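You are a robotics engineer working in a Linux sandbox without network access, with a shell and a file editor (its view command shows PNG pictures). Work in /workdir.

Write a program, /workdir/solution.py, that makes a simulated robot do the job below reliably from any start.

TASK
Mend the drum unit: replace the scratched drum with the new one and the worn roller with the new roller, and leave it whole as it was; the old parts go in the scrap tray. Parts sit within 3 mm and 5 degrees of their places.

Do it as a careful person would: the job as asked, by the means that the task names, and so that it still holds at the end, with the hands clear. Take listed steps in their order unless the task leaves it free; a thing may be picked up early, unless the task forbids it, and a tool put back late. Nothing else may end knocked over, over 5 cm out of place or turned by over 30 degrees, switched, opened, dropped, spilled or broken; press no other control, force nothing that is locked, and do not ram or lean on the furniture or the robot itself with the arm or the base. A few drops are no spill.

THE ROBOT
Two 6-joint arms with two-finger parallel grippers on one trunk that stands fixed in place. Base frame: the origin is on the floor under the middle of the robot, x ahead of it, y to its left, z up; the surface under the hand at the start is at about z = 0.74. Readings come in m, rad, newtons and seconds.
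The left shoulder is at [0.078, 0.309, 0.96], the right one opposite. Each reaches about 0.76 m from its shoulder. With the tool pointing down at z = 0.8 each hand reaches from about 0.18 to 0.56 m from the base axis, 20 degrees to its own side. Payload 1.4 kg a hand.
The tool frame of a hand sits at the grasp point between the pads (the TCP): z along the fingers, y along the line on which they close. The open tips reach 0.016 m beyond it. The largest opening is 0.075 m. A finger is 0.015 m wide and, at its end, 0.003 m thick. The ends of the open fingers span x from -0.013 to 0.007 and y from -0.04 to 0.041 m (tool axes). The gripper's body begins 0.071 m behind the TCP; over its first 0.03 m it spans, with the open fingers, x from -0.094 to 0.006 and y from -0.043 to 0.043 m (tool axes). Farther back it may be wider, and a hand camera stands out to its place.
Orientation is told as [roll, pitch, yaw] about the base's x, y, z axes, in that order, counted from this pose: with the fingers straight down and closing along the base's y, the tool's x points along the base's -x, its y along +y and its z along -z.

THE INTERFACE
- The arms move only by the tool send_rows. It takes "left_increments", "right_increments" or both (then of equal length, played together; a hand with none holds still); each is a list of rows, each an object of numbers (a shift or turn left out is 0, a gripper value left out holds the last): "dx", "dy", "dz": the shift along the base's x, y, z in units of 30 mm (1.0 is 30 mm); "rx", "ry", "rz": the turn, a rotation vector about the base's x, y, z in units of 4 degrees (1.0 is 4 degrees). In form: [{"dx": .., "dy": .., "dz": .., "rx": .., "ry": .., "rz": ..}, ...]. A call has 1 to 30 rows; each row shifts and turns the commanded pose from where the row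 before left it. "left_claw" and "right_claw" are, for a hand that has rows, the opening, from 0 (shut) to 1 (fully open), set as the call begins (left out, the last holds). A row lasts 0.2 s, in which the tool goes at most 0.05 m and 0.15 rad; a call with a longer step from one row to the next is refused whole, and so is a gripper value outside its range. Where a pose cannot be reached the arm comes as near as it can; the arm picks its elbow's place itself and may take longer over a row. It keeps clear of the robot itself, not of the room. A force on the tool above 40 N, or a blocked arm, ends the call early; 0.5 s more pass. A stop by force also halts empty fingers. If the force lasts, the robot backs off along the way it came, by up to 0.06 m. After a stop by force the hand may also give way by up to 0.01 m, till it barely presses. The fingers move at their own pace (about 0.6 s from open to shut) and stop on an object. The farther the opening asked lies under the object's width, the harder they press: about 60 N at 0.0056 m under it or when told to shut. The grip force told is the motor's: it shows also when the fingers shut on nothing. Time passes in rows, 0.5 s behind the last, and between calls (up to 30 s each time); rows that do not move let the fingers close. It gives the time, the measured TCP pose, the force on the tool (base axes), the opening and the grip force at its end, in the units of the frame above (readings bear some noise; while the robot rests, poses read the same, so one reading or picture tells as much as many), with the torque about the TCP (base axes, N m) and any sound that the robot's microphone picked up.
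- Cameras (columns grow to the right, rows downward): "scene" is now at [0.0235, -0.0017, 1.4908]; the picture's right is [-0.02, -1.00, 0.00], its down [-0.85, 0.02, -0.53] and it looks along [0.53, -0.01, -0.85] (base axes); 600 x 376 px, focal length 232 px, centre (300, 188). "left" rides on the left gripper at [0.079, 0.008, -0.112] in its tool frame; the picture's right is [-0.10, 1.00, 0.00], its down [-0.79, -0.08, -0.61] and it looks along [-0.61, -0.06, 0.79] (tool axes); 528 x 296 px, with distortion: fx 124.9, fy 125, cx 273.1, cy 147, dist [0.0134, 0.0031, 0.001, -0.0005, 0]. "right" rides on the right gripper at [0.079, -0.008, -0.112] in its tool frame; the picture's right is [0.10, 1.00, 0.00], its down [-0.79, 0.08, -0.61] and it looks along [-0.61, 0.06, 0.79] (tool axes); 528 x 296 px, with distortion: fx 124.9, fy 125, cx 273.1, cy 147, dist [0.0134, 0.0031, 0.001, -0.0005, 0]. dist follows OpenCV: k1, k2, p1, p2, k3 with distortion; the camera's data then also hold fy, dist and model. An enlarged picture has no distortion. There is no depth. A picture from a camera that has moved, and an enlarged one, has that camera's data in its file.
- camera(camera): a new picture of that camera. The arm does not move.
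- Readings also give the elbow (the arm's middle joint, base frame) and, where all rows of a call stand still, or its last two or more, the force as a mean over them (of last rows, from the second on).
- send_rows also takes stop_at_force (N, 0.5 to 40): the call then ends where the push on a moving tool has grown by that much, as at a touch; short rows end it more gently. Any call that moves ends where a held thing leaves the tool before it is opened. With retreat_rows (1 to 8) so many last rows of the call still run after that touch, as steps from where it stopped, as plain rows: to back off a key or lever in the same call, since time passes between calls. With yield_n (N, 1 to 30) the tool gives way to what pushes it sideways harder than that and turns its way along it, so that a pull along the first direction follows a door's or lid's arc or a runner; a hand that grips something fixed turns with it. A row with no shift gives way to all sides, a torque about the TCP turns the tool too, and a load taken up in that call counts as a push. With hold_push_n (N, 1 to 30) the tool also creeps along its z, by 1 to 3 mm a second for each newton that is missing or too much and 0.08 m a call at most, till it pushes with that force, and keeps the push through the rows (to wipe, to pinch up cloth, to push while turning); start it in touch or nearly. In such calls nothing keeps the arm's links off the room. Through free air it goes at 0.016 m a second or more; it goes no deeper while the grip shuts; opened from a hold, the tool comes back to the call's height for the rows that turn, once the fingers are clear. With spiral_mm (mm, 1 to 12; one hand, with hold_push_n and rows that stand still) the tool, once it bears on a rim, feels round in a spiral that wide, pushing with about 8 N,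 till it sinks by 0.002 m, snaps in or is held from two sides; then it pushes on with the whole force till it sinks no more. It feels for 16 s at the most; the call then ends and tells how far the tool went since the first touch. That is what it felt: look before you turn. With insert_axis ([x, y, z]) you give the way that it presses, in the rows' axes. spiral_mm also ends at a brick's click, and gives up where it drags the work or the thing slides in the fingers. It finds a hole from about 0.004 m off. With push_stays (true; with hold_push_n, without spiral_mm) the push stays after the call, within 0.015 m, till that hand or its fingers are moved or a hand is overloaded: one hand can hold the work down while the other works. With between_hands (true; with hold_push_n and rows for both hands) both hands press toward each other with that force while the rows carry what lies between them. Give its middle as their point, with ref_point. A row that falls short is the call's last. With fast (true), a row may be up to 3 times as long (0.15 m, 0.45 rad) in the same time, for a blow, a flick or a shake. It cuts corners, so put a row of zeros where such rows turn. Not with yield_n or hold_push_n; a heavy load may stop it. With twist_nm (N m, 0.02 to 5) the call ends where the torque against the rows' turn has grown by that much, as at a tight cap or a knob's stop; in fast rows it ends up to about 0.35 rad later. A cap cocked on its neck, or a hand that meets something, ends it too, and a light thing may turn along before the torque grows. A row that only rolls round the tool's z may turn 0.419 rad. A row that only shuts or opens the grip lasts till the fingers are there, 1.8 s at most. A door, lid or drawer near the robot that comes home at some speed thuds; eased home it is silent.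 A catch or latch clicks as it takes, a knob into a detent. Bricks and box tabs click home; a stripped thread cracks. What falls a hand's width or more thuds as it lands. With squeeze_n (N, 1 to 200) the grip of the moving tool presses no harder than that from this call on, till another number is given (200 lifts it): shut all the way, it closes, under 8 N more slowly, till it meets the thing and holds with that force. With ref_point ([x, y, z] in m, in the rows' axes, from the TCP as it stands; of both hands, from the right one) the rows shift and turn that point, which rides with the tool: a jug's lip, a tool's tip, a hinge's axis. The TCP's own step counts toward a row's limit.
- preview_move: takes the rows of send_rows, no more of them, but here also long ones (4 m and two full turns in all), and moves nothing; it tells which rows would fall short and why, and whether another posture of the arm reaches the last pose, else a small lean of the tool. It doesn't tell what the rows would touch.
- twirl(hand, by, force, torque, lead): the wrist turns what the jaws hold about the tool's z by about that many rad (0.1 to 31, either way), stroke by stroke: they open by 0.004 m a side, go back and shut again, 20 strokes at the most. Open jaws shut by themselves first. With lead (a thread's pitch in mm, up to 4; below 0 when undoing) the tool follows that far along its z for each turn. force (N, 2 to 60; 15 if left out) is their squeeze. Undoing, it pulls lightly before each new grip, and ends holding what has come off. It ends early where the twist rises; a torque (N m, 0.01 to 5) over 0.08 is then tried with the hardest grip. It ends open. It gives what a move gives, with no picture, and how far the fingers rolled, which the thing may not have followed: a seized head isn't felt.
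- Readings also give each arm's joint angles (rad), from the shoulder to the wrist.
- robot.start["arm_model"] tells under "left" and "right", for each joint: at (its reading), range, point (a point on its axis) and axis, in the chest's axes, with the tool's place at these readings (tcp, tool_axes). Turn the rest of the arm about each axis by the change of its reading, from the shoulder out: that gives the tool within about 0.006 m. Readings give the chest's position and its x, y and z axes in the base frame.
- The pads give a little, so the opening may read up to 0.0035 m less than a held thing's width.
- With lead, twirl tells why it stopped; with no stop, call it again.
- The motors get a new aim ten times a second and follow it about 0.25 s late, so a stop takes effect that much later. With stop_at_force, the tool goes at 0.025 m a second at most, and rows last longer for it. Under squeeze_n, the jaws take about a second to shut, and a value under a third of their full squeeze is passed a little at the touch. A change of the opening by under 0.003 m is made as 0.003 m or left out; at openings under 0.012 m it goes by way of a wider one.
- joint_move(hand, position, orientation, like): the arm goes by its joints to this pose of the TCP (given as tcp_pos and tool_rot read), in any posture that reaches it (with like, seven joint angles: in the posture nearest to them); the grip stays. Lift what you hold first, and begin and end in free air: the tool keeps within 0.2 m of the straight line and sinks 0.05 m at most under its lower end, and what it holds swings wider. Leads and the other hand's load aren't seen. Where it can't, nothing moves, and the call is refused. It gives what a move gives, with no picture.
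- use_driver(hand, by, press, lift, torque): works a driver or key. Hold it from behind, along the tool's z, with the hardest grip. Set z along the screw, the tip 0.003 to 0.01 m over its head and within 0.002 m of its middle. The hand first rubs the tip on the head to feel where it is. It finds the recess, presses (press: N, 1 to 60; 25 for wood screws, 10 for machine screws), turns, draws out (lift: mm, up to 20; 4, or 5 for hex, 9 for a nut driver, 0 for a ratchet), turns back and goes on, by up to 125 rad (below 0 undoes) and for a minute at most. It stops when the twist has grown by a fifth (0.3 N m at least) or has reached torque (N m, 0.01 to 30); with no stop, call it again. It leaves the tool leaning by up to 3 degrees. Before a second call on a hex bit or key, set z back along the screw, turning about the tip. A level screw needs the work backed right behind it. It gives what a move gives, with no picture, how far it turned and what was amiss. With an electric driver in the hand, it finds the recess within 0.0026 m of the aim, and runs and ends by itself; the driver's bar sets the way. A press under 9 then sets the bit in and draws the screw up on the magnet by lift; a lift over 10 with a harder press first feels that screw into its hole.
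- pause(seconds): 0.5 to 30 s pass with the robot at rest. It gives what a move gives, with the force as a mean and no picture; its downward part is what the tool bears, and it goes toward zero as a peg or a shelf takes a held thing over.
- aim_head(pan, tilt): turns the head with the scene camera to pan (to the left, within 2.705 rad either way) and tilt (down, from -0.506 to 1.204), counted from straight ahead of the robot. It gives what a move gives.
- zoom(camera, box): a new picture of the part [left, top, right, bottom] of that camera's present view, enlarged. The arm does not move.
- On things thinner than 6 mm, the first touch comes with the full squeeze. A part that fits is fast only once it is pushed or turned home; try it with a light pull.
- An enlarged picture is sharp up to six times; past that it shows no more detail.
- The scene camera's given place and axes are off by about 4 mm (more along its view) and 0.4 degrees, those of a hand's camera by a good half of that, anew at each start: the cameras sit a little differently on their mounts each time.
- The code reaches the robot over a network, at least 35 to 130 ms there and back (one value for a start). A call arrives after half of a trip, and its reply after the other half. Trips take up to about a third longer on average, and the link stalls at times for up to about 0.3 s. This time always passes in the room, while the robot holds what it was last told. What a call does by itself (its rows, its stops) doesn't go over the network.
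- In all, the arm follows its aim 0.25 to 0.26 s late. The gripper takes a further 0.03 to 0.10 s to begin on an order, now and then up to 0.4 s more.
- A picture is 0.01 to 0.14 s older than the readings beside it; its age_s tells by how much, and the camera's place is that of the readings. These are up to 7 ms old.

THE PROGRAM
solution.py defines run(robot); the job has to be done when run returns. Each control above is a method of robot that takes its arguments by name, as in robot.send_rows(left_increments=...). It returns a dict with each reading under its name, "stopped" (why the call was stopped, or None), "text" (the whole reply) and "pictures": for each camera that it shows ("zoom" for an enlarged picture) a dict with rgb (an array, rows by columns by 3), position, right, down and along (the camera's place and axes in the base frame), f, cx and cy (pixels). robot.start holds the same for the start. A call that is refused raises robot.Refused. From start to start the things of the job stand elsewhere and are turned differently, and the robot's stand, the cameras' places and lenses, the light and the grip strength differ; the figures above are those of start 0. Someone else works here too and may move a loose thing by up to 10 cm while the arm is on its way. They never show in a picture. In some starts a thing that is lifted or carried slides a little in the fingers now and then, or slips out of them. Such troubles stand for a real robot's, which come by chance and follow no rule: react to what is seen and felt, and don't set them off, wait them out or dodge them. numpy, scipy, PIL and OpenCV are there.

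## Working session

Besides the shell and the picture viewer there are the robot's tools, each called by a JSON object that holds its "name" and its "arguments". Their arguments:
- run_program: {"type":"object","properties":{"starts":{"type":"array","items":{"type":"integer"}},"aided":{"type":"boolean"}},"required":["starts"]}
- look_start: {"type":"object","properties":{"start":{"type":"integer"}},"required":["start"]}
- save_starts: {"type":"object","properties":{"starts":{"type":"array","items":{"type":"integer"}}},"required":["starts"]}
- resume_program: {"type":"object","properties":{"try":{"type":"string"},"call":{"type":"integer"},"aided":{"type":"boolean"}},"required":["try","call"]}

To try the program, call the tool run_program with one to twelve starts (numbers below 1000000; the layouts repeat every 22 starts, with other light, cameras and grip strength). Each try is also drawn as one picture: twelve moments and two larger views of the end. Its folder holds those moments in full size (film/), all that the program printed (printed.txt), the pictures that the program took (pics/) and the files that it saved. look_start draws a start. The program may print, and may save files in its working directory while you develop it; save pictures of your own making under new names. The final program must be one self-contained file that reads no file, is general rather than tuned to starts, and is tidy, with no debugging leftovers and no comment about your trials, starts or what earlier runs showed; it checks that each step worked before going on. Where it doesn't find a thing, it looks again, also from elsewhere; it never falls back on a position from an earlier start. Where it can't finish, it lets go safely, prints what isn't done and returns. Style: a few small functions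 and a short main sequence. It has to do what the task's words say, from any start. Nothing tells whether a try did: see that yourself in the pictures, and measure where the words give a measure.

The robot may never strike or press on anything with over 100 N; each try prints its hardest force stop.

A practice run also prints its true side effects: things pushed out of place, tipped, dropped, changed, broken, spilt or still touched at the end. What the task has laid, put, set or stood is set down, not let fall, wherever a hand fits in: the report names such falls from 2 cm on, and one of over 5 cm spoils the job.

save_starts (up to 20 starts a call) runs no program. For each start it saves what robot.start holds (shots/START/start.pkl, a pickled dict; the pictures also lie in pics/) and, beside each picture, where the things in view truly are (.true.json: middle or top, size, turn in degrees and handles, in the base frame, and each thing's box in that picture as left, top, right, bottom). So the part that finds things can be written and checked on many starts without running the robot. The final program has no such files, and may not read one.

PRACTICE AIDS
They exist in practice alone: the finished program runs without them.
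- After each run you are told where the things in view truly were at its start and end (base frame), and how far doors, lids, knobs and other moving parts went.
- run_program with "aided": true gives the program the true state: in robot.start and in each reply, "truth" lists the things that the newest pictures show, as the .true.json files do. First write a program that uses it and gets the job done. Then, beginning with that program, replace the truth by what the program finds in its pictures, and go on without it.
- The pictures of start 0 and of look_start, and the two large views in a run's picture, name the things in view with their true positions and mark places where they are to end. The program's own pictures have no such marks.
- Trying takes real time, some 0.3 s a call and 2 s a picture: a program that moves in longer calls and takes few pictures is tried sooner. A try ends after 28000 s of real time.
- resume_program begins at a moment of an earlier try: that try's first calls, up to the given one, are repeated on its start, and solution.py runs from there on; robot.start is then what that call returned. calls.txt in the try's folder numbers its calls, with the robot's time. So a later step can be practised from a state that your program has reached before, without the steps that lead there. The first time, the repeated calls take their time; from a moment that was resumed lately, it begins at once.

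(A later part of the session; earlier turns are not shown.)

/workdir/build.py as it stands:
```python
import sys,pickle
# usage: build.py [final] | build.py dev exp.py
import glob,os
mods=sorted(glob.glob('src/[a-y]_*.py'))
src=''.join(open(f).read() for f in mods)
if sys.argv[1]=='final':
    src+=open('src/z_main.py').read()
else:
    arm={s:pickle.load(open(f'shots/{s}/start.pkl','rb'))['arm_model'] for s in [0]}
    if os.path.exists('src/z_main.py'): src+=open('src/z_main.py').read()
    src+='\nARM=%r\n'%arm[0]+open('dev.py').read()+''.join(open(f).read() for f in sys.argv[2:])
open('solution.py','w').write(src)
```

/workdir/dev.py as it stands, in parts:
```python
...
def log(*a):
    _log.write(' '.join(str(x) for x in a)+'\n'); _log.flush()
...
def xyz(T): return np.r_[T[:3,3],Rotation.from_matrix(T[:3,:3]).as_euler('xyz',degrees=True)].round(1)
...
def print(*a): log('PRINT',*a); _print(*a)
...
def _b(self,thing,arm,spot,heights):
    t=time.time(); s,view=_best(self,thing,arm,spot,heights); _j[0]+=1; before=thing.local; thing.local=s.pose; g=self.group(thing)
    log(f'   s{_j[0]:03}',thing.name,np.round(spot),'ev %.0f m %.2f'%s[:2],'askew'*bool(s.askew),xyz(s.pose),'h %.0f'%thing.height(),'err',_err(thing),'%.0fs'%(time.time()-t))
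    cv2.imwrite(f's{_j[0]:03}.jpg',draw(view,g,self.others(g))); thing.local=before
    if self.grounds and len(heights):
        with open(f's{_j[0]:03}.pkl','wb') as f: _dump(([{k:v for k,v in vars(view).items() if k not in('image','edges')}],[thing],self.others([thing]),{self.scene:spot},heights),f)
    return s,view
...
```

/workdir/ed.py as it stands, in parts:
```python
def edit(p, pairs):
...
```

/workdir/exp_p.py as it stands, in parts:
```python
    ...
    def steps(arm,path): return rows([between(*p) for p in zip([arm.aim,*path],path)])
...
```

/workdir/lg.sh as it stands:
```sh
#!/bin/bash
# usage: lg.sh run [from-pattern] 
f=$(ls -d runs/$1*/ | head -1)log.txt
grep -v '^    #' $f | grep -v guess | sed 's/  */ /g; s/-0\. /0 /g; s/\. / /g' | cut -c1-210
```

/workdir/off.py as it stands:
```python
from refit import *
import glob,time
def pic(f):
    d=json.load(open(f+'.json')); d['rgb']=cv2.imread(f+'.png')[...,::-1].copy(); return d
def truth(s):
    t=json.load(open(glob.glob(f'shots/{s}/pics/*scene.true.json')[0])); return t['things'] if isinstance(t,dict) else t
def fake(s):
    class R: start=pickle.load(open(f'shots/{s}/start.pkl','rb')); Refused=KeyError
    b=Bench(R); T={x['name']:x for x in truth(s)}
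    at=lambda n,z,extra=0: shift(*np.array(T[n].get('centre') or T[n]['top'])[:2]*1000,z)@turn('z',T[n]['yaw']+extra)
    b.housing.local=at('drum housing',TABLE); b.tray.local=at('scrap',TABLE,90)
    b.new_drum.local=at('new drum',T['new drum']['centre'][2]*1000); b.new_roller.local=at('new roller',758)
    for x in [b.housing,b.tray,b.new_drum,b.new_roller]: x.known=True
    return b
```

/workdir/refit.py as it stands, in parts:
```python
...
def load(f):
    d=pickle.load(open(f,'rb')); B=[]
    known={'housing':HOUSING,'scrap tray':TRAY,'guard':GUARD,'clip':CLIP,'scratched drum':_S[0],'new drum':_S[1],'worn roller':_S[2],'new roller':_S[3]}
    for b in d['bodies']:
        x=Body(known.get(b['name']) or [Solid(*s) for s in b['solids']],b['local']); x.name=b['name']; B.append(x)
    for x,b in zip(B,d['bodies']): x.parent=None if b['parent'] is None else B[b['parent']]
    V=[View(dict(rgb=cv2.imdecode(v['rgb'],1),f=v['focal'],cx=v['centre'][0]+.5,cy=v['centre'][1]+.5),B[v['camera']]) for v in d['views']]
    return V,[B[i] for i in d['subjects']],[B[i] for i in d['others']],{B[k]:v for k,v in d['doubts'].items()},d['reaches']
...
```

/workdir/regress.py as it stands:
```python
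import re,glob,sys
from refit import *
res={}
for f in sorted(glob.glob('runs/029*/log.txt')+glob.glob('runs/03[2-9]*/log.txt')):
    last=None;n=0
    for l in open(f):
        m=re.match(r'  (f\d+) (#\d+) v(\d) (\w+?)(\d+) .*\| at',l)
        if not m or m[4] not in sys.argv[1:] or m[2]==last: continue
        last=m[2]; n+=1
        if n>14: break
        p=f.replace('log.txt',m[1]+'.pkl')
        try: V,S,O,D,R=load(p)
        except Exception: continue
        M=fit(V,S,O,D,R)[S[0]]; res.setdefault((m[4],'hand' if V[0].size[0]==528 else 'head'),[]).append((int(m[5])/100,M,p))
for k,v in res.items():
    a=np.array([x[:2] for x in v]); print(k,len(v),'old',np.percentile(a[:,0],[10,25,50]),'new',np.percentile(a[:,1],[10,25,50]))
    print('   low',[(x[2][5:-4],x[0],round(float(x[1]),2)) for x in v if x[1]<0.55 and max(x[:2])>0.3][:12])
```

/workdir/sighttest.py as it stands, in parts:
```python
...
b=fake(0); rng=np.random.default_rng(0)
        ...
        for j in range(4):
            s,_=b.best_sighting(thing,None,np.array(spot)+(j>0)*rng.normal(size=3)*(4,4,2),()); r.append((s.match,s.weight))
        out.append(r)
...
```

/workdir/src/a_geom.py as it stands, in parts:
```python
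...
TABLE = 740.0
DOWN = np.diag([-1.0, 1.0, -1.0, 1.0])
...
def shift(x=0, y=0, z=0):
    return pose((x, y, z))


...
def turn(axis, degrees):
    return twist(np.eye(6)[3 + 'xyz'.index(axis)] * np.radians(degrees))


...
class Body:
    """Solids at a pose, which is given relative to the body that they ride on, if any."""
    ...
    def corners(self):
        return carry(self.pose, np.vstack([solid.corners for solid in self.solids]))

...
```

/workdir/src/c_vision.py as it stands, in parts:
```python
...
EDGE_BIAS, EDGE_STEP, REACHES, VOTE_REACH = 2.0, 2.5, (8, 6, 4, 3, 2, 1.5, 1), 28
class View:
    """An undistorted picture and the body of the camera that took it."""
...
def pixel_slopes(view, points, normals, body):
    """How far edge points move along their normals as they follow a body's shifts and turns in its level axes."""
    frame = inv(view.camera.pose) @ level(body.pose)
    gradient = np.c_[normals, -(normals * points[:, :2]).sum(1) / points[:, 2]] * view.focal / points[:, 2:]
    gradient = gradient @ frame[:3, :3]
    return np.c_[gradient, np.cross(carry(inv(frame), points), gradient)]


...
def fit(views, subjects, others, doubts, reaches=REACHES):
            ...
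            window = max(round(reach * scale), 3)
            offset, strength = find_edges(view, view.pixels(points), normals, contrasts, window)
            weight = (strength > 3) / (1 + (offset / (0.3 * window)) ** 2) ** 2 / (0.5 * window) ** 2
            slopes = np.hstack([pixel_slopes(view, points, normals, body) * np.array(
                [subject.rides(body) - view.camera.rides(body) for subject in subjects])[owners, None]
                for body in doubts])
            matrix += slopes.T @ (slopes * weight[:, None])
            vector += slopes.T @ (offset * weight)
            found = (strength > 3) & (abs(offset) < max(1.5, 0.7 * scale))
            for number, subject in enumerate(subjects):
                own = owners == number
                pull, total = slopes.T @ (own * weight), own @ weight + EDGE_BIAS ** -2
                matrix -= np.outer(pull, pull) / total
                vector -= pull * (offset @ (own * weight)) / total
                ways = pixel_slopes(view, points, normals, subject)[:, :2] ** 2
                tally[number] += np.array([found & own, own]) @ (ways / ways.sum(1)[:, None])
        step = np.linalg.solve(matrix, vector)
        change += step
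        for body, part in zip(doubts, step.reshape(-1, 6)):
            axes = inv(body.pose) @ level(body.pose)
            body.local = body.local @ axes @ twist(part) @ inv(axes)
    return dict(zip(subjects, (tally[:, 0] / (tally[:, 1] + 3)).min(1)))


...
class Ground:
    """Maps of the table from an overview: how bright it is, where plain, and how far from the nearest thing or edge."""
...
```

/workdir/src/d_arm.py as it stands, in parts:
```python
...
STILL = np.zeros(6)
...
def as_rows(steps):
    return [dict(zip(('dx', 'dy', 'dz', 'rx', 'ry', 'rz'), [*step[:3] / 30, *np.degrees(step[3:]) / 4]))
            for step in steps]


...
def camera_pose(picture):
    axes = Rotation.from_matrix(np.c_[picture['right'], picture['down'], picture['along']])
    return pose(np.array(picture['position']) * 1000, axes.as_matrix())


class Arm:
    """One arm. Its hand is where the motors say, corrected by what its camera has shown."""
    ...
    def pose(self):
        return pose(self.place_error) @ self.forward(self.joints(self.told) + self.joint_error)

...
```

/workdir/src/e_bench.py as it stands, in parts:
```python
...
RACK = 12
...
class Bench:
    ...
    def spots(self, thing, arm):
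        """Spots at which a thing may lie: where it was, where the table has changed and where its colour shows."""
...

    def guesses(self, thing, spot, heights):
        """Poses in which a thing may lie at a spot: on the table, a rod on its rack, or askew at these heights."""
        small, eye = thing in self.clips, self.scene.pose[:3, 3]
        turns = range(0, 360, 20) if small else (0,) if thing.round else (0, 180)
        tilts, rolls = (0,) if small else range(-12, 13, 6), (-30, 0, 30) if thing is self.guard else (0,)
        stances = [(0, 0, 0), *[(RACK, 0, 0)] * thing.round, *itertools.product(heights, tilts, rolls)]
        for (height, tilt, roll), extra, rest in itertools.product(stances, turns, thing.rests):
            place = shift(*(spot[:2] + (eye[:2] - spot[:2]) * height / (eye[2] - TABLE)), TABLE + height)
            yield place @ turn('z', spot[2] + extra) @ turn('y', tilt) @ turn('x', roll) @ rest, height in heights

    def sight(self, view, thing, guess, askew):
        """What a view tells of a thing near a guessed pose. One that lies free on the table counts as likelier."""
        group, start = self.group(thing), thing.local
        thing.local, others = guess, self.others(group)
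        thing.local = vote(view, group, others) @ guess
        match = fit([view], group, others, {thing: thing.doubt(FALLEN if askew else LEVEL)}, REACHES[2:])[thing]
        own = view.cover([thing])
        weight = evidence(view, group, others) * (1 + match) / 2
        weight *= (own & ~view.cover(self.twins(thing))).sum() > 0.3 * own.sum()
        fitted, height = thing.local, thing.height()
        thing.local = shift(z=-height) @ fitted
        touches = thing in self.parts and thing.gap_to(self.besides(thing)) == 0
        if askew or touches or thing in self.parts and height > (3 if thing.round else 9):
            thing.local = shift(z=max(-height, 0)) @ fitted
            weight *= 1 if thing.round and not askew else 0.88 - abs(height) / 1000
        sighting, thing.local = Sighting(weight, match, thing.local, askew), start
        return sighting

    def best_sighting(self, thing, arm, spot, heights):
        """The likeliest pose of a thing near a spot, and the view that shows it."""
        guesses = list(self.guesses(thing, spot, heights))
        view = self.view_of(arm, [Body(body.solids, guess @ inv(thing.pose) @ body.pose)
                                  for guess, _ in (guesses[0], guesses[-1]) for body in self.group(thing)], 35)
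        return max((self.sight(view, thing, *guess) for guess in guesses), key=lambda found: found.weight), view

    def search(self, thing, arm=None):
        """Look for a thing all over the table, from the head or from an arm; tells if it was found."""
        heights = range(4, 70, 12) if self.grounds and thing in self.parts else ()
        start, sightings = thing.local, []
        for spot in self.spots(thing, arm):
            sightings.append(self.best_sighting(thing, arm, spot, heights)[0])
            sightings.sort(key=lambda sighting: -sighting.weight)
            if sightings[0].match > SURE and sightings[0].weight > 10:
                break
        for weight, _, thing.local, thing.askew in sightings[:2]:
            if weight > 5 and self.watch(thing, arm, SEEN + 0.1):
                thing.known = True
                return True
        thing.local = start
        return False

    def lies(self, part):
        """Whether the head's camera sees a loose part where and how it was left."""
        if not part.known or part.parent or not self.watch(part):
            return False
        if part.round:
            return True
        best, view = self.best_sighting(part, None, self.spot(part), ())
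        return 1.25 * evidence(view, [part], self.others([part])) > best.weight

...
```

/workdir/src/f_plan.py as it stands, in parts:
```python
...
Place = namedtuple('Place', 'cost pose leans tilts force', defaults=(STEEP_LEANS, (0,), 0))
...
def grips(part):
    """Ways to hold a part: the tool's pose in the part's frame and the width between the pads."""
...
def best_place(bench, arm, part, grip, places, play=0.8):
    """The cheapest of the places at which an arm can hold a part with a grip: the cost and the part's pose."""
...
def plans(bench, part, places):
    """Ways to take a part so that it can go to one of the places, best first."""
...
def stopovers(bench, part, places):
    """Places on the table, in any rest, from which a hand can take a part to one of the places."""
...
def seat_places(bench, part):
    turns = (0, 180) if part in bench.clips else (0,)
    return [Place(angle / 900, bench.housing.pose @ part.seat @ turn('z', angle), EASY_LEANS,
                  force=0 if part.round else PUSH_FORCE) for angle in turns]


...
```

View /workdir/t.png

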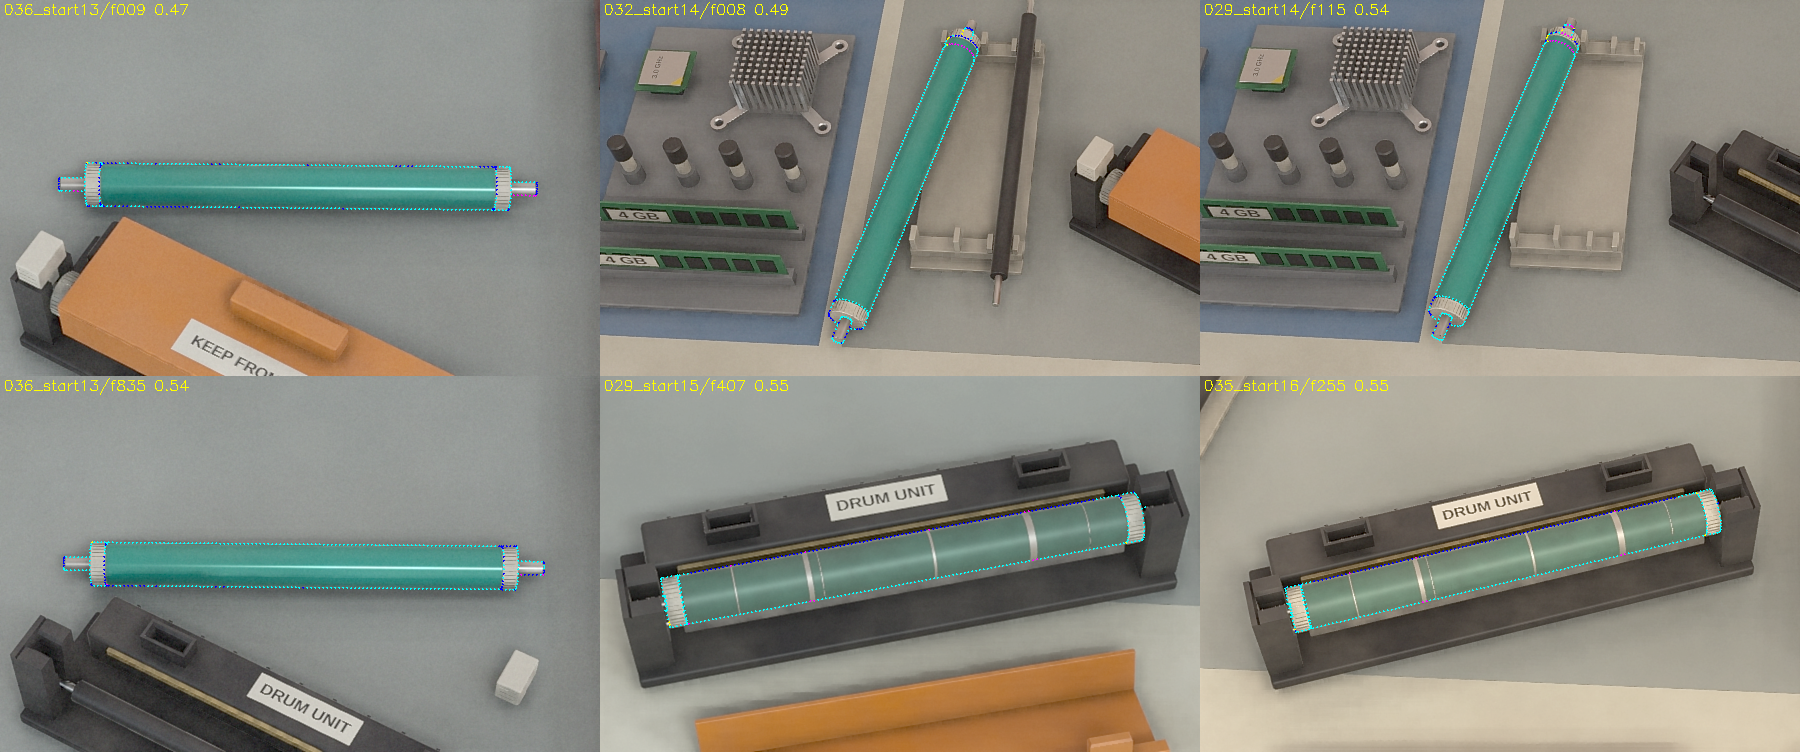

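```bash
cd /workdir; python3 - <<'E'
from ed import edit
edit('src/c_vision.py',[
(("            found = (strength > 3) & (abs(offset)","        step = np.linalg.solve"),"""            for number, subject in enumerate(subjects):
                own = owners == number
                pull, total = slopes.T @ (own * weight), own @ weight + EDGE_BIAS ** -2
                bias = offset @ (own * weight) / total
                matrix -= np.outer(pull, pull) / total
                vector -= pull * bias
                found = own & (strength > 3) & (np.minimum(abs(offset), abs(offset - bias)) < max(1.5, 0.7 * scale))
                ways = pixel_slopes(view, points, normals, subject)[:, :2] ** 2
                tally[number] += np.array([found, own]) @ (ways / ways.sum(1)[:, None])
""")])
edit('src/e_bench.py',[
(("    def guesses(self","    def sight(self"),'''    def attitudes(self, thing):
        """Lots of ways (height, tilt, roll) for a thing to lie, to be tried in turn: on the table or its rack, or askew."""
        proper, heights = [(0, 0, 0), *[(RACK, 0, 0)] * thing.round], range(4, 70, 12)
        if thing in self.clips:
            return [proper + [(height, 0, 0) for height in heights]]
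        askew = itertools.product(heights, range(-12, 13, 6), (0,) if thing.round else (-30, 0, 30))
        return [proper, list(askew)] if thing in self.parts else [proper]

    def guesses(self, thing, spot, attitudes):
        """Poses in which a thing may lie on the head's line of sight to a spot, and whether each is askew."""
        eye = self.scene.pose[:3, 3]
        turns = range(0, 360, 20) if thing in self.clips else (0,) if thing.round else (0, 180)
        for (height, tilt, roll), extra, rest in itertools.product(attitudes, turns, thing.rests):
            place = shift(*(spot[:2] + (eye[:2] - spot[:2]) * height / (eye[2] - TABLE)), TABLE + height)
            yield place @ turn('z', spot[2] + extra) @ turn('y', tilt) @ turn('x', roll) @ rest, height not in (0, RACK)

'''),
("def best_sighting(self, thing, arm, spot, heights):","def best_sighting(self, thing, arm, spot, attitudes):"),
("guesses = list(self.guesses(thing, spot, heights))","guesses = list(self.guesses(thing, spot, attitudes))"),
("""        heights = range(4, 70, 12) if self.grounds and thing in self.parts else ()
        start, sightings = thing.local, []
        for spot in self.spots(thing, arm):
            sightings.append(self.best_sighting(thing, arm, spot, heights)[0])
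""","""        start, sightings = thing.local, []
        for attitudes, spot in itertools.product(self.attitudes(thing), self.spots(thing, arm)):
            sightings.append(self.best_sighting(thing, arm, spot, attitudes)[0])
"""),
("self.best_sighting(part, None, self.spot(part), ())","self.best_sighting(part, None, self.spot(part), [(0, 0, 0)])")])
edit('dev.py',[("if self.grounds and len(heights):","if len(heights)>1 or self.grounds:")])
edit('sighttest.py',[("rng.normal(size=3)*(4,4,2),())","rng.normal(size=3)*(4,4,2),b.attitudes(thing)[0])")])
E
cat cl4.py | head -40; export OMP_NUM_THREADS=1 OPENBLAS_NUM_THREADS=1; (python3 regress.py od nd > hb.txt 2>&1 &); python3 regress.py wr nr c G; sleep 5; cat hb.txt
```

```text
from cl import *
from off import fake
import time,sys
names={'housing':'housing','scrap tray':'tray','guard':'guard','scratched drum':'old_drum','worn roller':'worn_roller','new drum':'new_drum','new roller':'new_roller'}
K=['up','side','lean','end','down']; rng=np.random.default_rng(0)
for i,d in enumerate(data()):
    if i%2!=int(sys.argv[1]): continue
    b=fake(0); v=mkview(d['head']); b.scene=v.camera; b.view=lambda *a:v; b.arms=[]
    for n,p in d['things']: t=getattr(b,names[n]); t.parent=None; t.local=p
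    for c in b.clips: c.known=False; c.parent=None
    c=b.clips[0]; t=time.time(); spot=(*(d['pos'][:2]+rng.normal(0,5,2)),0)
    S=[b.sight(v,c,*g) for g in b.guesses(c,spot,range(4,70,12) if len(sys.argv)>2 else ())]
    kind=lambda s:K[int(np.argmax([max(r[2,:3]@s.pose[2,:3],r[2,:3]@(s.pose@turn('z',180))[2,:3]) for r in c.rests]))]
    s=max(S,key=lambda s:s.weight); o=max((x for x in S if kind(x)!=d['kind']),key=lambda s:s.weight); r=max((x for x in S if kind(x)==d['kind']),key=lambda s:s.weight)
    print(i,d['kind'],'BAD' if kind(s)!=d['kind'] else '','askew'*s.askew,'h%.0f'%c.height(s.pose),'right %.0f m%.2f | %s %.0f m%.2f'%(r.weight,r.match,kind(o),o.weight,o.match),'%.0fs'%(time.time()-t))
('nr', 'head') 40 old [0.75 0.75 0.85] new [0.75 0.77 0.86]
   low []
('G', 'head') 74 old [0.03 0.93 0.96] new [0.04 0.94 0.96]
   low [('029_start15/f039', 0.33, 0.33), ('029_start15/f089', 0.32, 0.32), ('029_start9/f066', 0.46, 0.46), ('029_start9/f146', 0.38, 0.39), ('029_start9/f149', 0.32, 0.32)]
('G', 'hand') 28 old [0.03 0.13 0.97] new [0.03 0.13 0.97]
   low []
('c', 'head') 79 old [0.78 0.82 0.85] new [0.78 0.83 0.85]
   low [('032_start14/f057', 0.44, 0.44), ('032_start7/f047', 0.45, 0.37), ('036_start21/f162', 0.52, 0.52), ('039_start11/f191', 0.25, 0.33)]
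('c', 'hand') 39 old [0.52 0.83 0.87] new [0.53 0.81 0.87]
   low [('036_start17/f064', 0.54, 0.54), ('036_start17/f173', 0.46, 0.46), ('036_start18/f194', 0.42, 0.42)]
('wr', 'head') 31 old [0.48 0.58 0.63] new [0.5  0.52 0.59]
   low [('029_start12/f076', 0.49, 0.52), ('029_start12/f085', 0.59, 0.51), ('029_start14/f087', 0.54, 0.53), ('029_start8/f092', 0.6, 0.51), ('036_start11/f296', 0.46, 0.49), ('036_start11/f310', 0.58, 0.55), ('036_start19/f277', 0.48, 0.5), ('039_start11/f751', 0.52, 0.49), ('039_start17/f269', 0.48, 0.51)]
('nr', 'hand') 12 old [0.71 0.73 0.76] new [0.61 0.75 0.83]
   low [('029_start12/f090', 0.79, 0.43)]
('wr', 'hand') 1 old [0.86 0.86 0.86] new [0.85 0.85 0.85]
   low []
('nd', 'head') 64 old [0.41 0.59 0.9 ] new [0.57 0.86 0.9 ]
   low [('029_start15/f008', 0.32, 0.44), ('029_start8/f010', 0.46, 0.46)]
('od', 'head') 60 old [0.09 0.57 0.78] new [0.13 0.73 0.79]
   low [('029_start15/f407', 0.77, 0.55), ('029_start9/f719', 0.34, 0.2)]
('nd', 'hand') 39 old [0.36 0.45 0.82] new [0.44 0.76 0.86]
   low [('029_start14/f118', 0.45, 0.45), ('029_start15/f455', 0.45, 0.4), ('029_start8/f118', 0.43, 0.46)]
('od', 'hand') 10 old [0.14 0.16 0.3 ] new [0.14 0.15 0.61]
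   low []
```

```bash
cd /workdir; cat > exp_t.py <<'E'

# rehearsal of drops: the fingers are opened on the way (development only)
_rng=None; _plan=None; _left=[None]; _count=[0]
_send=Arm.send; _hold=Arm.hold
def hold(arm,part):
    global _rng,_plan
    if _rng is None:
        _rng=np.random.default_rng(int(abs(arm.robot.start['left_tcp_pos'][0])*1e5)+SEED); _plan=PLAN(_rng); log('DROPS',_plan)
    _count[0]+=1; key=(part.name,'out' if part.parent else 'in'); _left[0]=None
    if key in _plan: _plan.remove(key); _left[0]=_rng.uniform(20,190)
    _hold(arm,part)
def send(arm,steps,gap=None,**o):
    if arm.load and _left[0] is not None and gap is None:
        for i,s in enumerate(steps):
            _left[0]-=norm(s[:3])
            if _left[0]<0:
                _left[0]=None; _send(arm,steps[:i+1],**o); log('DROP',arm.load.name,xyz(arm.load.pose))
                for g in (min((arm.gap+10)/75,1),0): arm.robot.send_rows(**{arm.name+'_increments':as_rows([STILL]),arm.name+'_claw':g})
                return _send(arm,steps[i+1:] or [STILL],**o)
    return _send(arm,steps,gap,**o)
Arm.send=send; Arm.hold=hold
SEED=1
def PLAN(r):
    keys=[('guard','out'),('guard','in'),('clip','out'),('clip','in'),('clip','out'),('scratched drum','out'),('worn roller','out'),('new roller','in'),('new drum','in')]
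    return [keys[i] for i in r.choice(len(keys),3,replace=False)]
E
python3 build.py dev exp_t.py; python3 -c "import solution"; rm -f log.txt
```

```text
(no output)
```

{"name": "run_program", "arguments": {"starts": [18,14], "aided": true}}

```text
start 18: the program ran to its end; ended at 1400 s after 865 calls; force stops 0; side effects: none; picture: runs/040_start18/film.png
truly, at the start (base frame, m): drum housing middle [0.398, 0.004, 0.77], turned -55.0 degrees; new roller middle [0.49, 0.182, 0.758], turned -1.0 degrees; new drum middle [0.492, 0.227, 0.764], turned -1.0 degrees; drum guard middle [0.394, 0.001, 0.796], turned -55.0 degrees; bearing clip middle [0.308, 0.097, 0.802], turned -55.0 degrees; bearing clip middle [0.456, -0.111, 0.802], turned -55.0 degrees; scratched drum middle [0.382, -0.007, 0.784], turned -55.0 degrees; scrap top [0.555, -0.213, 0.744], turned -90.0 degrees; memory carton middle [0.275, 0.24, 0.748], turned -98.0 degrees; roller rest middle [0.491, 0.207, 0.752], turned -1.0 degrees; scrap tray middle [0.555, -0.213, 0.756], turned -90.0 degrees; push pin middle [0.512, 0.355, 0.766], turned 90.0 degrees; memory card middle [0.435, 0.412, 0.761], turned -90.0 degrees; memory card middle [0.47, 0.412, 0.761], turned -90.0 degrees; push pin middle [0.512, 0.393, 0.766], turned 90.0 degrees; push pin middle [0.512, 0.431, 0.766], turned 90.0 degrees
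truly, at the end (base frame, m): drum housing middle [0.393, 0.004, 0.77], turned -55.0 degrees; new roller middle [0.377, -0.007, 0.766], turned -55.0 degrees; new drum middle [0.377, -0.006, 0.784], turned 125.0 degrees; drum guard middle [0.389, 0.002, 0.796], turned -55.0 degrees; bearing clip middle [0.304, 0.099, 0.802], turned -55.0 degrees; bearing clip middle [0.45, -0.112, 0.802], turned -54.0 degrees; scratched drum middle [0.56, -0.239, 0.756], turned 179.0 degrees; worn roller middle [0.556, -0.191, 0.75], turned 180.0 degrees; scrap top [0.555, -0.21, 0.744], turned -90.0 degrees; memory card middle [0.435, 0.412, 0.761], turned -90.0 degrees; memory carton middle [0.275, 0.24, 0.748], turned -98.0 degrees; memory card middle [0.47, 0.412, 0.761], turned -90.0 degrees; push pin middle [0.512, 0.393, 0.766], turned 90.0 degrees; push pin middle [0.512, 0.431, 0.766], turned 90.0 degrees; push pin middle [0.512, 0.355, 0.766], turned 90.0 degrees; push pin middle [0.512, 0.469, 0.766], turned 90.0 degrees
clip: the clip slipped out
solution.py:955: UserWarning: Gimbal lock detected. Setting third angle to zero since it is not possible to uniquely determine all angles.
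  sightings.append(self.best_sighting(thing, arm, spot, attitudes)[0])
solution.py:843: UserWarning: Gimbal lock detected. Setting third angle to zero since it is not possible to uniquely determine all angles.
  match = fit(views, subjects, self.others(subjects), doubts, reaches)[subjects[0]]
solution.py:972: UserWarning: Gimbal lock detected. Setting third angle to zero since it is not possible to uniquely determine all angles.
  best, view = self.best_sighting(part, None, self.spot(part), [(0, 0, 0)])
worn roller: the worn roller slipped out
new drum: the new drum slipped out
solution.py:1618: UserWarning: Gimbal lock detected. Setting third angle to zero since it is not possible to uniquely determine all angles.
  if after: after(r,*a)
The drum unit is mended.

start 14: the program ran to its end; ended at 973 s after 586 calls; force stops 0; side effects: none; picture: runs/040_start14/film.png
truly, at the start (base frame, m): drum housing middle [0.459, -0.077, 0.77], turned -118.0 degrees; new roller middle [0.55, 0.105, 0.758], turned 0.0 degrees; new drum middle [0.519, 0.175, 0.757], turned 167.0 degrees; drum guard middle [0.455, -0.075, 0.796], turned -118.0 degrees; bearing clip middle [0.502, 0.045, 0.802], turned -118.0 degrees; bearing clip middle [0.382, -0.182, 0.802], turned -118.0 degrees; scratched drum middle [0.442, -0.069, 0.784], turned -118.0 degrees; scrap top [0.555, -0.313, 0.744], turned -90.0 degrees; memory carton middle [0.275, 0.14, 0.748], turned -98.0 degrees; push pin middle [0.512, 0.255, 0.766], turned 90.0 degrees; memory card middle [0.435, 0.312, 0.761], turned -90.0 degrees; roller rest middle [0.55, 0.13, 0.752], turned 0.0 degrees; memory card middle [0.47, 0.312, 0.761], turned -90.0 degrees; push pin middle [0.512, 0.293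, 0.766], turned 90.0 degrees; push pin middle [0.512, 0.331, 0.766], turned 90.0 degrees; cooler holder middle [0.53, 0.312, 0.749], turned -90.0 degrees
truly, at the end (base frame, m): drum housing middle [0.458, -0.077, 0.77], turned -118.0 degrees; new roller middle [0.442, -0.068, 0.766], turned -118.0 degrees; new drum middle [0.442, -0.068, 0.784], turned 62.0 degrees; drum guard middle [0.321, 0.398, 0.771], turned 77.0 degrees; bearing clip middle [0.502, 0.044, 0.802], turned -116.0 degrees; bearing clip middle [0.381, -0.181, 0.802], turned -118.0 degrees; scratched drum middle [0.556, -0.327, 0.756], turned 180.0 degrees; worn roller middle [0.555, -0.284, 0.75], turned 180.0 degrees; scrap top [0.555, -0.314, 0.744], turned -90.0 degrees; memory card middle [0.435, 0.312, 0.761], turned -90.0 degrees; memory card middle [0.47, 0.312, 0.761], turned -90.0 degrees; push pin middle [0.512, 0.369, 0.766], turned 90.0 degrees; push pin middle [0.512, 0.331, 0.766], turned 90.0 degrees; push pin middle [0.512, 0.293, 0.766], turned 90.0 degrees; memory carton middle [0.275, 0.14, 0.748], turned -98.0 degrees; push pin middle [0.512, 0.255, 0.766], turned 90.0 degrees
guard: the guard slipped out
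clip: the clip slipped out
clip: the clip is not where it was
clip: the clip slipped out
guard: no way to move the guard is found
guard: no way to move the guard is found
guard: no way to move the guard is found
Not done: the guard is not fitted.
Not done: the scratched drum is not in the scrap tray.
Not done: the worn roller is not in the scrap tray.
Not done: the clip is not fitted.
Not done: the clip is not fitted.
```

```bash
cd /workdir; ./lg.sh 040_start14 | grep -vE '^ f' | head -40; ./lg.sh 040_start14 | tail -22
```

```text
 search housing None #5 [[445, -73, 60], [762, -162, 87], [817, -51, 30], [763, -239, 102]]
 truth [('drum housing', [0.459, -0.077, 0.77], -118.0, 0)]
 s001 housing [445 -73 60.] ev 376 m 0.89 [ 457.2 -79.7 740 0 0 -118.1] h 0 err [-1.5 -2.9 0 -0.1] 3s
 search scrap tray None #8 [[569, -323, 0], [480, -65, 63], [480, -225, 102], [560, 370, 81]]
 truth []
 s002 scrap tray [ 569 -323 0.] ev 133 m 0.93 [ 555.9 -316.5 740 0 0 -0.2] h 0 err None 2s
 search new drum None #11 [[527, 170, 168], [487, 184, 156], [725, -391, 0], [590, -392, 3]]
 truth [('new drum', [0.519, 0.175, 0.757], 167.0, 3)]
 s003 new drum [527 170 168.] ev 95 m 0.75 [522.4 173.1 752.1 0 0 167.9] h 0 err [ 3.4 -1.9 -4.9 0.9] 2s
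 search new roller None #14 [[417, -87, 63], [437, -48, 60], [559, 103, 0], [460, 3, 69]]
 truth [('new roller', [0.55, 0.105, 0.758], 0.0, 0)]
 s004 new roller [417 -87 63.] ev 10 m 0.42 [433.1 -74.4 747.5 0 0 61.9] h 1 err [-116.9 -179.4 -10.5 -28.1] 2s
 s005 new roller [437 -48 60.] ev 9 m 0.35 [432 -76.5 747.5 0 0 61.9] h 2 err [-118 -181.5 -10.5 -28.1] 2s
 s006 new roller [559 103 0.] ev 108 m 0.90 [553 101 758.2 0 0 -0.2] h 12 err [ 3 -4 0.2 -0.2] 1s
bring guard #27
 misfit [0.1 0.4 0.1] [ 0 0.2 -0.1 -0.5 -0.2 -0.1]
hold_down right #32
take left guard #46
DROPS [('guard', 'out'), ('clip', 'out'), ('clip', 'out')]
 grip [ 0 -5.8 13 0 -30 90 ] 60
set_down left guard #73
DROP guard [ 404.1 -100.2 865.8 -4.6 -0.9 -111.8]
PRINT guard: the guard slipped out
 search guard None #84 [[321, -104, -103], [335, -72, 69], [286, -114, 24], [327, -8, 114], [507, -315, 153]]
 truth [('drum guard', [0.331, -0.068, 0.757], -111.0, 160)]
 s007 guard [ 321 -104 -103.] ev 45 m 0.07 [ 311.5 -76.5 748.6 161.6 0 -111.3] h 0 err [ -1.5 -15.5 -0.8 -0.3] 3s
 s008 guard [335 -72 69.] ev 181 m 0.95 [ 316.3 -64.7 748.6 161.6 0 -111.3] h 0 err [ 3.3 -3.8 -0.8 -0.3] 5s
look_round guard #87
 search guard right #92 [[323, -67, -111], [333, -71, 69], [509, -347, 6], [383, -32, 24], [281, -117, 24]]
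 truth [('drum guard', [0.331, -0.068, 0.757], -111.0, 160)]
 s009 guard [ 323 -67 -111.] ev 89 m 0.93 [ 316 -63.9 748.6 161.6 0 -111.3] h 0 err [ 3.1 -2.9 -0.8 -0.3] 16s
bring clip #97
 misfit [0.1 0.1 0 ] [ 0 0 0 0 0 -0.1]
hold_down left #102
take right clip #124
 grip [ 1.1 0 15 0 -10 180 ] 24.2
set_down right clip #143
DROP clip [ 289.6 -251.3 826.9 0.1 0.1 -118.1]
PRINT clip: the clip slipped out
 search clip None #155 [[290, -251, -118], [418, -203, 85], [289, -233, 85], [527, -31, 85], [447, -174, 85], [533, -21, 56], [458, -163, 56], [420, -205, 56], [498, -91, 56], [806, -145, 28], [436, 492, 28], [
 f4206 #578 v1 H94 c85 c84 nd46 nr34 | H[0 0 0 0 0 0] | at [460.4 -81 740 -118.3] H-true[2.7 -4.1 0 -0.3]
 f4207 #579 v1 G77 | G[0 0 0 0 0 0] | at [338 391.7 787.3 76.7] G-true[4 -3.2 0.3 -0.3]
 s020 guard [329 394 77.] ev 159 m 0.83 [339.3 393.2 787.3 90 0 76.7] h 0 err [ 5.4 -1.7 0.4 -0.3] 3s
stopovers guard #581
stopovers guard #581
stopovers guard #581
stopovers guard #581
PRINT guard: no way to move the guard is found
 f4216 #582 v1 H94 c85 c84 nd42 nr34 | H[0 0 0 0 0 0] | at [460.4 -81 740 -118.3] H-true[2.6 -4.1 0 -0.3]
 f4217 #583 v1 H94 c85 c84 nd43 nr34 | H[0 0 0 0 0 0] | at [460.4 -81 740 -118.3] H-true[2.7 -4.1 0 -0.3]
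 f4218 #584 v1 G77 | G[0 0 0 0 0 0] | at [338 391.7 787.3 76.7] G-true[4 -3.2 0.3 -0.3]
 s021 guard [329 394 77.] ev 159 m 0.83 [339.4 393.3 787.3 90 0 76.7] h 0 err [ 5.4 -1.7 0.4 -0.3] 3s
stopovers guard #586
stopovers guard #586
stopovers guard #586
stopovers guard #586
PRINT guard: no way to move the guard is found
PRINT Not done: the guard is not fitted.
PRINT Not done: the scratched drum is not in the scrap tray.
PRINT Not done: the worn roller is not in the scrap tray.
PRINT Not done: the clip is not fitted.
PRINT Not done: the clip is not fitted.
```

View /workdir/runs/040_start14/film.png

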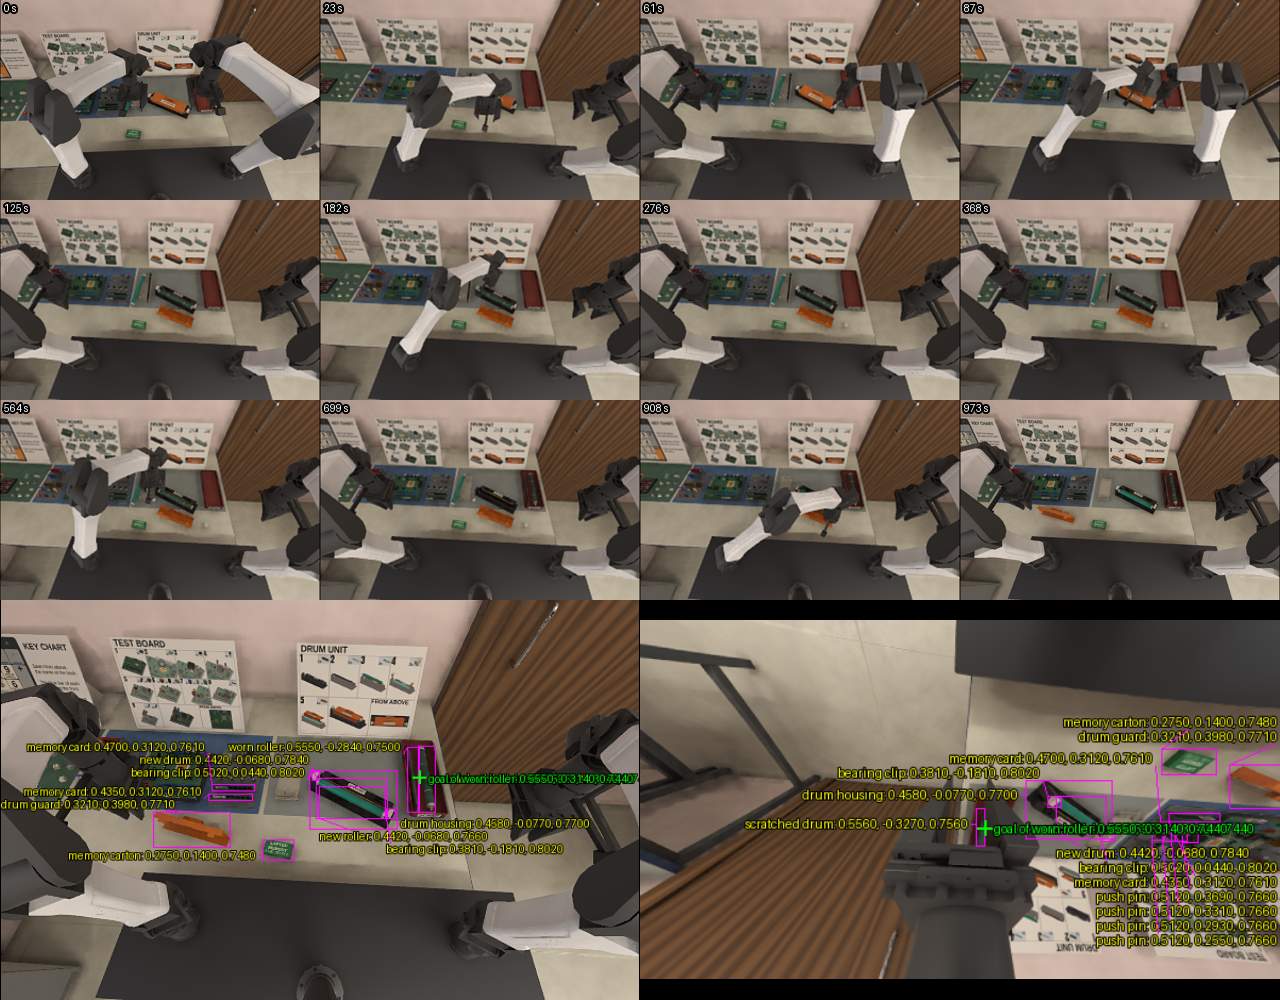

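```bash
cd /workdir; ./lg.sh 040_start14 | awk '/^bring guard #5/{f=1} f' | head -40; ls runs/040_start14/over_* | tail -5; ./lg.sh 040_start14 | awk '/^DROP clip/{f=1} /^bring scratched/{f=0} f' | grep -vE '^ (f|search|misfit)' | cut -c1-150
```

```text
bring guard #536
 f4180 #537 v1 H94 c85 c84 nd49 nr34 | H[0 0 0 0 0 0] | at [460.4 -81 740 -118.3] H-true[2.7 -4.1 0 -0.3]
 f4181 #538 v1 H93 c85 c84 nd49 nr25 | H[0 0 0 0 0 0] | at [460.4 -81 740 -118.3] H-true[2.7 -4.1 0 -0.3]
 f4182 #539 v1 G84 | G[0 0 0 0 0 0] | at [317.7 -65.5 745.2 -111.3] G-true[4.7 -4.5 -4.2 -0.3]
 s018 guard [ 323 -68 -111.] ev 172 m 0.94 [ 316.3 -64.7 748.6 161.6 0 -111.3] h 0 err [ 3.3 -3.8 -0.8 -0.3] 3s
stopovers guard #541
stopovers guard #541
stopovers guard #541
take left guard #541
 f4191 #544 v1 G83 | G[5.9 0 -0.7 -0.4 1.1 0.2] hand[1.2 0.4 6 -0.1 -0.1 0] | at [315.8 -71.1 745.8 -111.1] G-true[2.9 -9.9 -3.7 -0.1]
 f4192 #546 v1 G83 | G[0.2 0.9 0.3 -0.1 0.1 0.2] hand[0 0 0.2 0 0 0] | at [314.8 -70.9 745.9 -111.3] G-true[2 -9.8 -3.7 -0.3]
 grip [ 80 18.2 -42.5 -180 30 -90 ] 19
set_down left guard #551
 f4193 #556 v1 G81 | G[0.2 0 0.3 0 0 -0.1] | at [333.4 398 831.2 76.9] G-true[-3.6 2.6 -11.7 -0.1]
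release left #566
 f4194 #572 v1 H94 c85 c84 nd44 nr34 | H[0 0 0 0 0 0] | at [460.4 -81 740 -118.3] H-true[2.7 -4.1 0 -0.3]
 f4195 #573 v1 H94 c85 c84 nd44 nr34 | H[0 0 0 0 0 0] | at [460.4 -81 740 -118.3] H-true[2.6 -4.1 0 -0.3]
 f4196 #574 v1 G77 | G[-4.8 0 5.3 0 0.1 0] | at [338 391.7 787.3 76.7] G-true[4 -3.3 0.3 -0.3]
 s019 guard [329 394 77.] ev 159 m 0.83 [339.3 393.2 787.3 90 0 76.7] h 0 err [ 5.3 -1.7 0.4 -0.3] 3s
stopovers guard #576
stopovers guard #576
stopovers guard #576
stopovers guard #576
PRINT guard: no way to move the guard is found
 f4205 #577 v1 H93 c85 c84 nd47 nr34 | H[0 0 0 0 0 0] | at [460.4 -81 740 -118.3] H-true[2.7 -4.1 0 -0.3]
 f4206 #578 v1 H94 c85 c84 nd46 nr34 | H[0 0 0 0 0 0] | at [460.4 -81 740 -118.3] H-true[2.7 -4.1 0 -0.3]
 f4207 #579 v1 G77 | G[0 0 0 0 0 0] | at [338 391.7 787.3 76.7] G-true[4 -3.2 0.3 -0.3]
 s020 guard [329 394 77.] ev 159 m 0.83 [339.3 393.2 787.3 90 0 76.7] h 0 err [ 5.4 -1.7 0.4 -0.3] 3s
stopovers guard #581
stopovers guard #581
stopovers guard #581
stopovers guard #581
PRINT guard: no way to move the guard is found
 f4216 #582 v1 H94 c85 c84 nd42 nr34 | H[0 0 0 0 0 0] | at [460.4 -81 740 -118.3] H-true[2.6 -4.1 0 -0.3]
 f4217 #583 v1 H94 c85 c84 nd43 nr34 | H[0 0 0 0 0 0] | at [460.4 -81 740 -118.3] H-true[2.7 -4.1 0 -0.3]
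 f4218 #584 v1 G77 | G[0 0 0 0 0 0] | at [338 391.7 787.3 76.7] G-true[4 -3.2 0.3 -0.3]
 s021 guard [329 394 77.] ev 159 m 0.83 [339.4 393.3 787.3 90 0 76.7] h 0 err [ 5.4 -1.7 0.4 -0.3] 3s
stopovers guard #586
stopovers guard #586
stopovers guard #586
runs/040_start14/over_581.jpg
runs/040_start14/over_586.jpg
runs/040_start14/over_8.jpg
runs/040_start14/over_84.jpg
runs/040_start14/over_92.jpg
DROP clip [ 289.6 -251.3 826.9 0.1 0.1 -118.1]
PRINT clip: the clip slipped out
 truth [('bearing clip', [0.502, 0.046, 0.802], -118.0, 0), ('bearing clip', [0.287, -0.246, 0.752], -118.0, 0)]
 s010 clip [ 290 -251 -118.] ev 24 m 0.79 askew [ 269.5 -229.3 818.3 48.8 6.4 61.1] h 63 err [-21.1 18.2 62.9 -0.9] 32s
look_round clip #157
 truth [('bearing clip', [0.502, 0.046, 0.802], -118.0, 0), ('bearing clip', [0.287, -0.246, 0.752], -118.0, 0)]
 s011 clip [ 292 -251 61.] ev 28 m 0.84 askew [ 289.4 -249.4 759.3 44.4 -1.3 63.6] h 4 err [-0.7 -1.7 3.7 1.6] 34s
take right clip #168
PRINT clip: the clip is not where it was
 truth [('bearing clip', [0.502, 0.046, 0.802], -118.0, 0), ('bearing clip', [0.287, -0.246, 0.752], -118.0, 0)]
 s012 clip [ 290 -250 64.] ev 19 m 0.79 [ 289.4 -249.3 757.6 0 0 58.7] h 0 err [ 2.4 -3.3 0.5 -3.3] 32s
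look_round clip #179
 truth [('bearing clip', [0.502, 0.046, 0.802], -118.0, 0), ('bearing clip', [0.287, -0.246, 0.752], -118.0, 0)]
 s013 clip [ 289 -249 61.] ev 25 m 0.74 [ 288.6 -248.9 757.6 0 0 -118.5] h 0 err [ 1.6 -2.9 0.5 -0.5] 37s
bring clip #189
hold_down right #194
take left clip #210
 grip [ 0 -4.1 15.5 0 -20 90 ] 14.2
set_down left clip #231
DROP clip [ 440.1 60 828.6 0.4 0.1 -118 ]
PRINT clip: the clip slipped out
 truth [('bearing clip', [0.438, 0.064, 0.752], -118.0, 0), ('bearing clip', [0.287, -0.246, 0.752], -118.0, 0)]
 s014 clip [ 441 59 -118.] ev 29 m 0.84 [440.8 60.6 757.6 0 0 62.7] h 0 err [ 2.8 -3.4 0.5 0.7] 29s
look_round clip #245
 truth [('bearing clip', [0.438, 0.064, 0.752], -118.0, 0), ('bearing clip', [0.287, -0.246, 0.752], -118.0, 0)]
 s015 clip [441 61 62.] ev 29 m 0.83 [440.2 60.8 757.6 0 0 62.4] h 0 err [ 2.2 -3.2 0.5 0.4] 36s
```

```bash
cd /workdir; cat > gchain.py <<'E'
from off import *
import os
def setup(run,start,over):
    b=fake(start); Z=[f[:-4] for f in sorted(glob.glob(run+'/pics/*_zoom.png'))]
    P0=pic(Z[0]); f0=P0['f']; ov=[z for z in Z if abs(json.load(open(z+'.json'))['f']-f0)<3]
    P=pic(ov[over]); b.scene=Body([],camera_pose(P)); b.grounds=[Ground(View(P,b.scene),b.tray.corners[:,1].min())]
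    for a in b.arms: a.readings=dict(a.readings); a.hand.local=a.home
    return b
if __name__=='__main__':
    b=setup('runs/040_start14',14,-1); b.housing.local=shift(460.4,-81,740)@turn('z',-118.3)
    for p in b.parts[3:]: p.known=False
    g=b.guard; g.parent=None; g.local=shift(338,391.7,787.3)@turn('z',76.7)@turn('x',90)
    print('taking',[(a.name,xyz(gr.frame@DOWN).tolist(),gr.width,round(c,1)) for a in b.arms for gr in grips(g) for c in [best_place(b,a,g,gr,[Place(0,g.pose)])[0]] if c<np.inf])
    places=seat_places(b,g)
    for k in range(3):
        t=time.time(); places=stopovers(b,g,places); print(k,len(places),Counter(int(np.argmax([r[2,:3]@p.pose[2,:3] for r in g.rests])) for p in places),len(plans(b,g,places)),time.time()-t)
        print('   ',[(xyz(p.pose)[[0,1,3,5]].astype(int).tolist()) for p in places if abs(p.pose[2,2])<0.5][:20])
    cv2.imwrite('t.png',np.clip(b.grounds[0].room*4,0,255).astype(np.uint8)[::-1,::-1])
E
python3 gchain.py 2>&1 | grep -v Warn
```

```text
taking [('left', [0.0, 11.5, 1.5, -90.0, -90.0, 0.0], 60, np.float64(0.0)), ('left', [80.0, 21.3, -42.0, 180.0, 40.0, -90.0], 19, np.float64(3.1)), ('left', [80.0, 25.5, -37.8, 180.0, -50.0, 90.0], 19, np.float64(0.4))]
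0 12 Counter({0: 12}) 0 1.5814402103424072
    []
1 20 Counter({0: 19, 1: 1}) 0 2.233856439590454
    [[548, -113, 90, -118]]
2 38 Counter({0: 24, 1: 14}) 0 2.646775722503662
    [[588, -83, 90, -118], [548, -113, 90, -118], [616, -90, 90, -88], [598, -33, 90, -118], [590, -120, 90, -133], [596, -40, 90, -88], [563, -148, 90, -148], [576, -120, 90, -88], [618, 16, 90, -118], [628, -123, 90, -118], [637, -53, 90, -73], [617, -133, 90, -73], [656, -120, 90, -88], [666, 429, 90, -88]]
```

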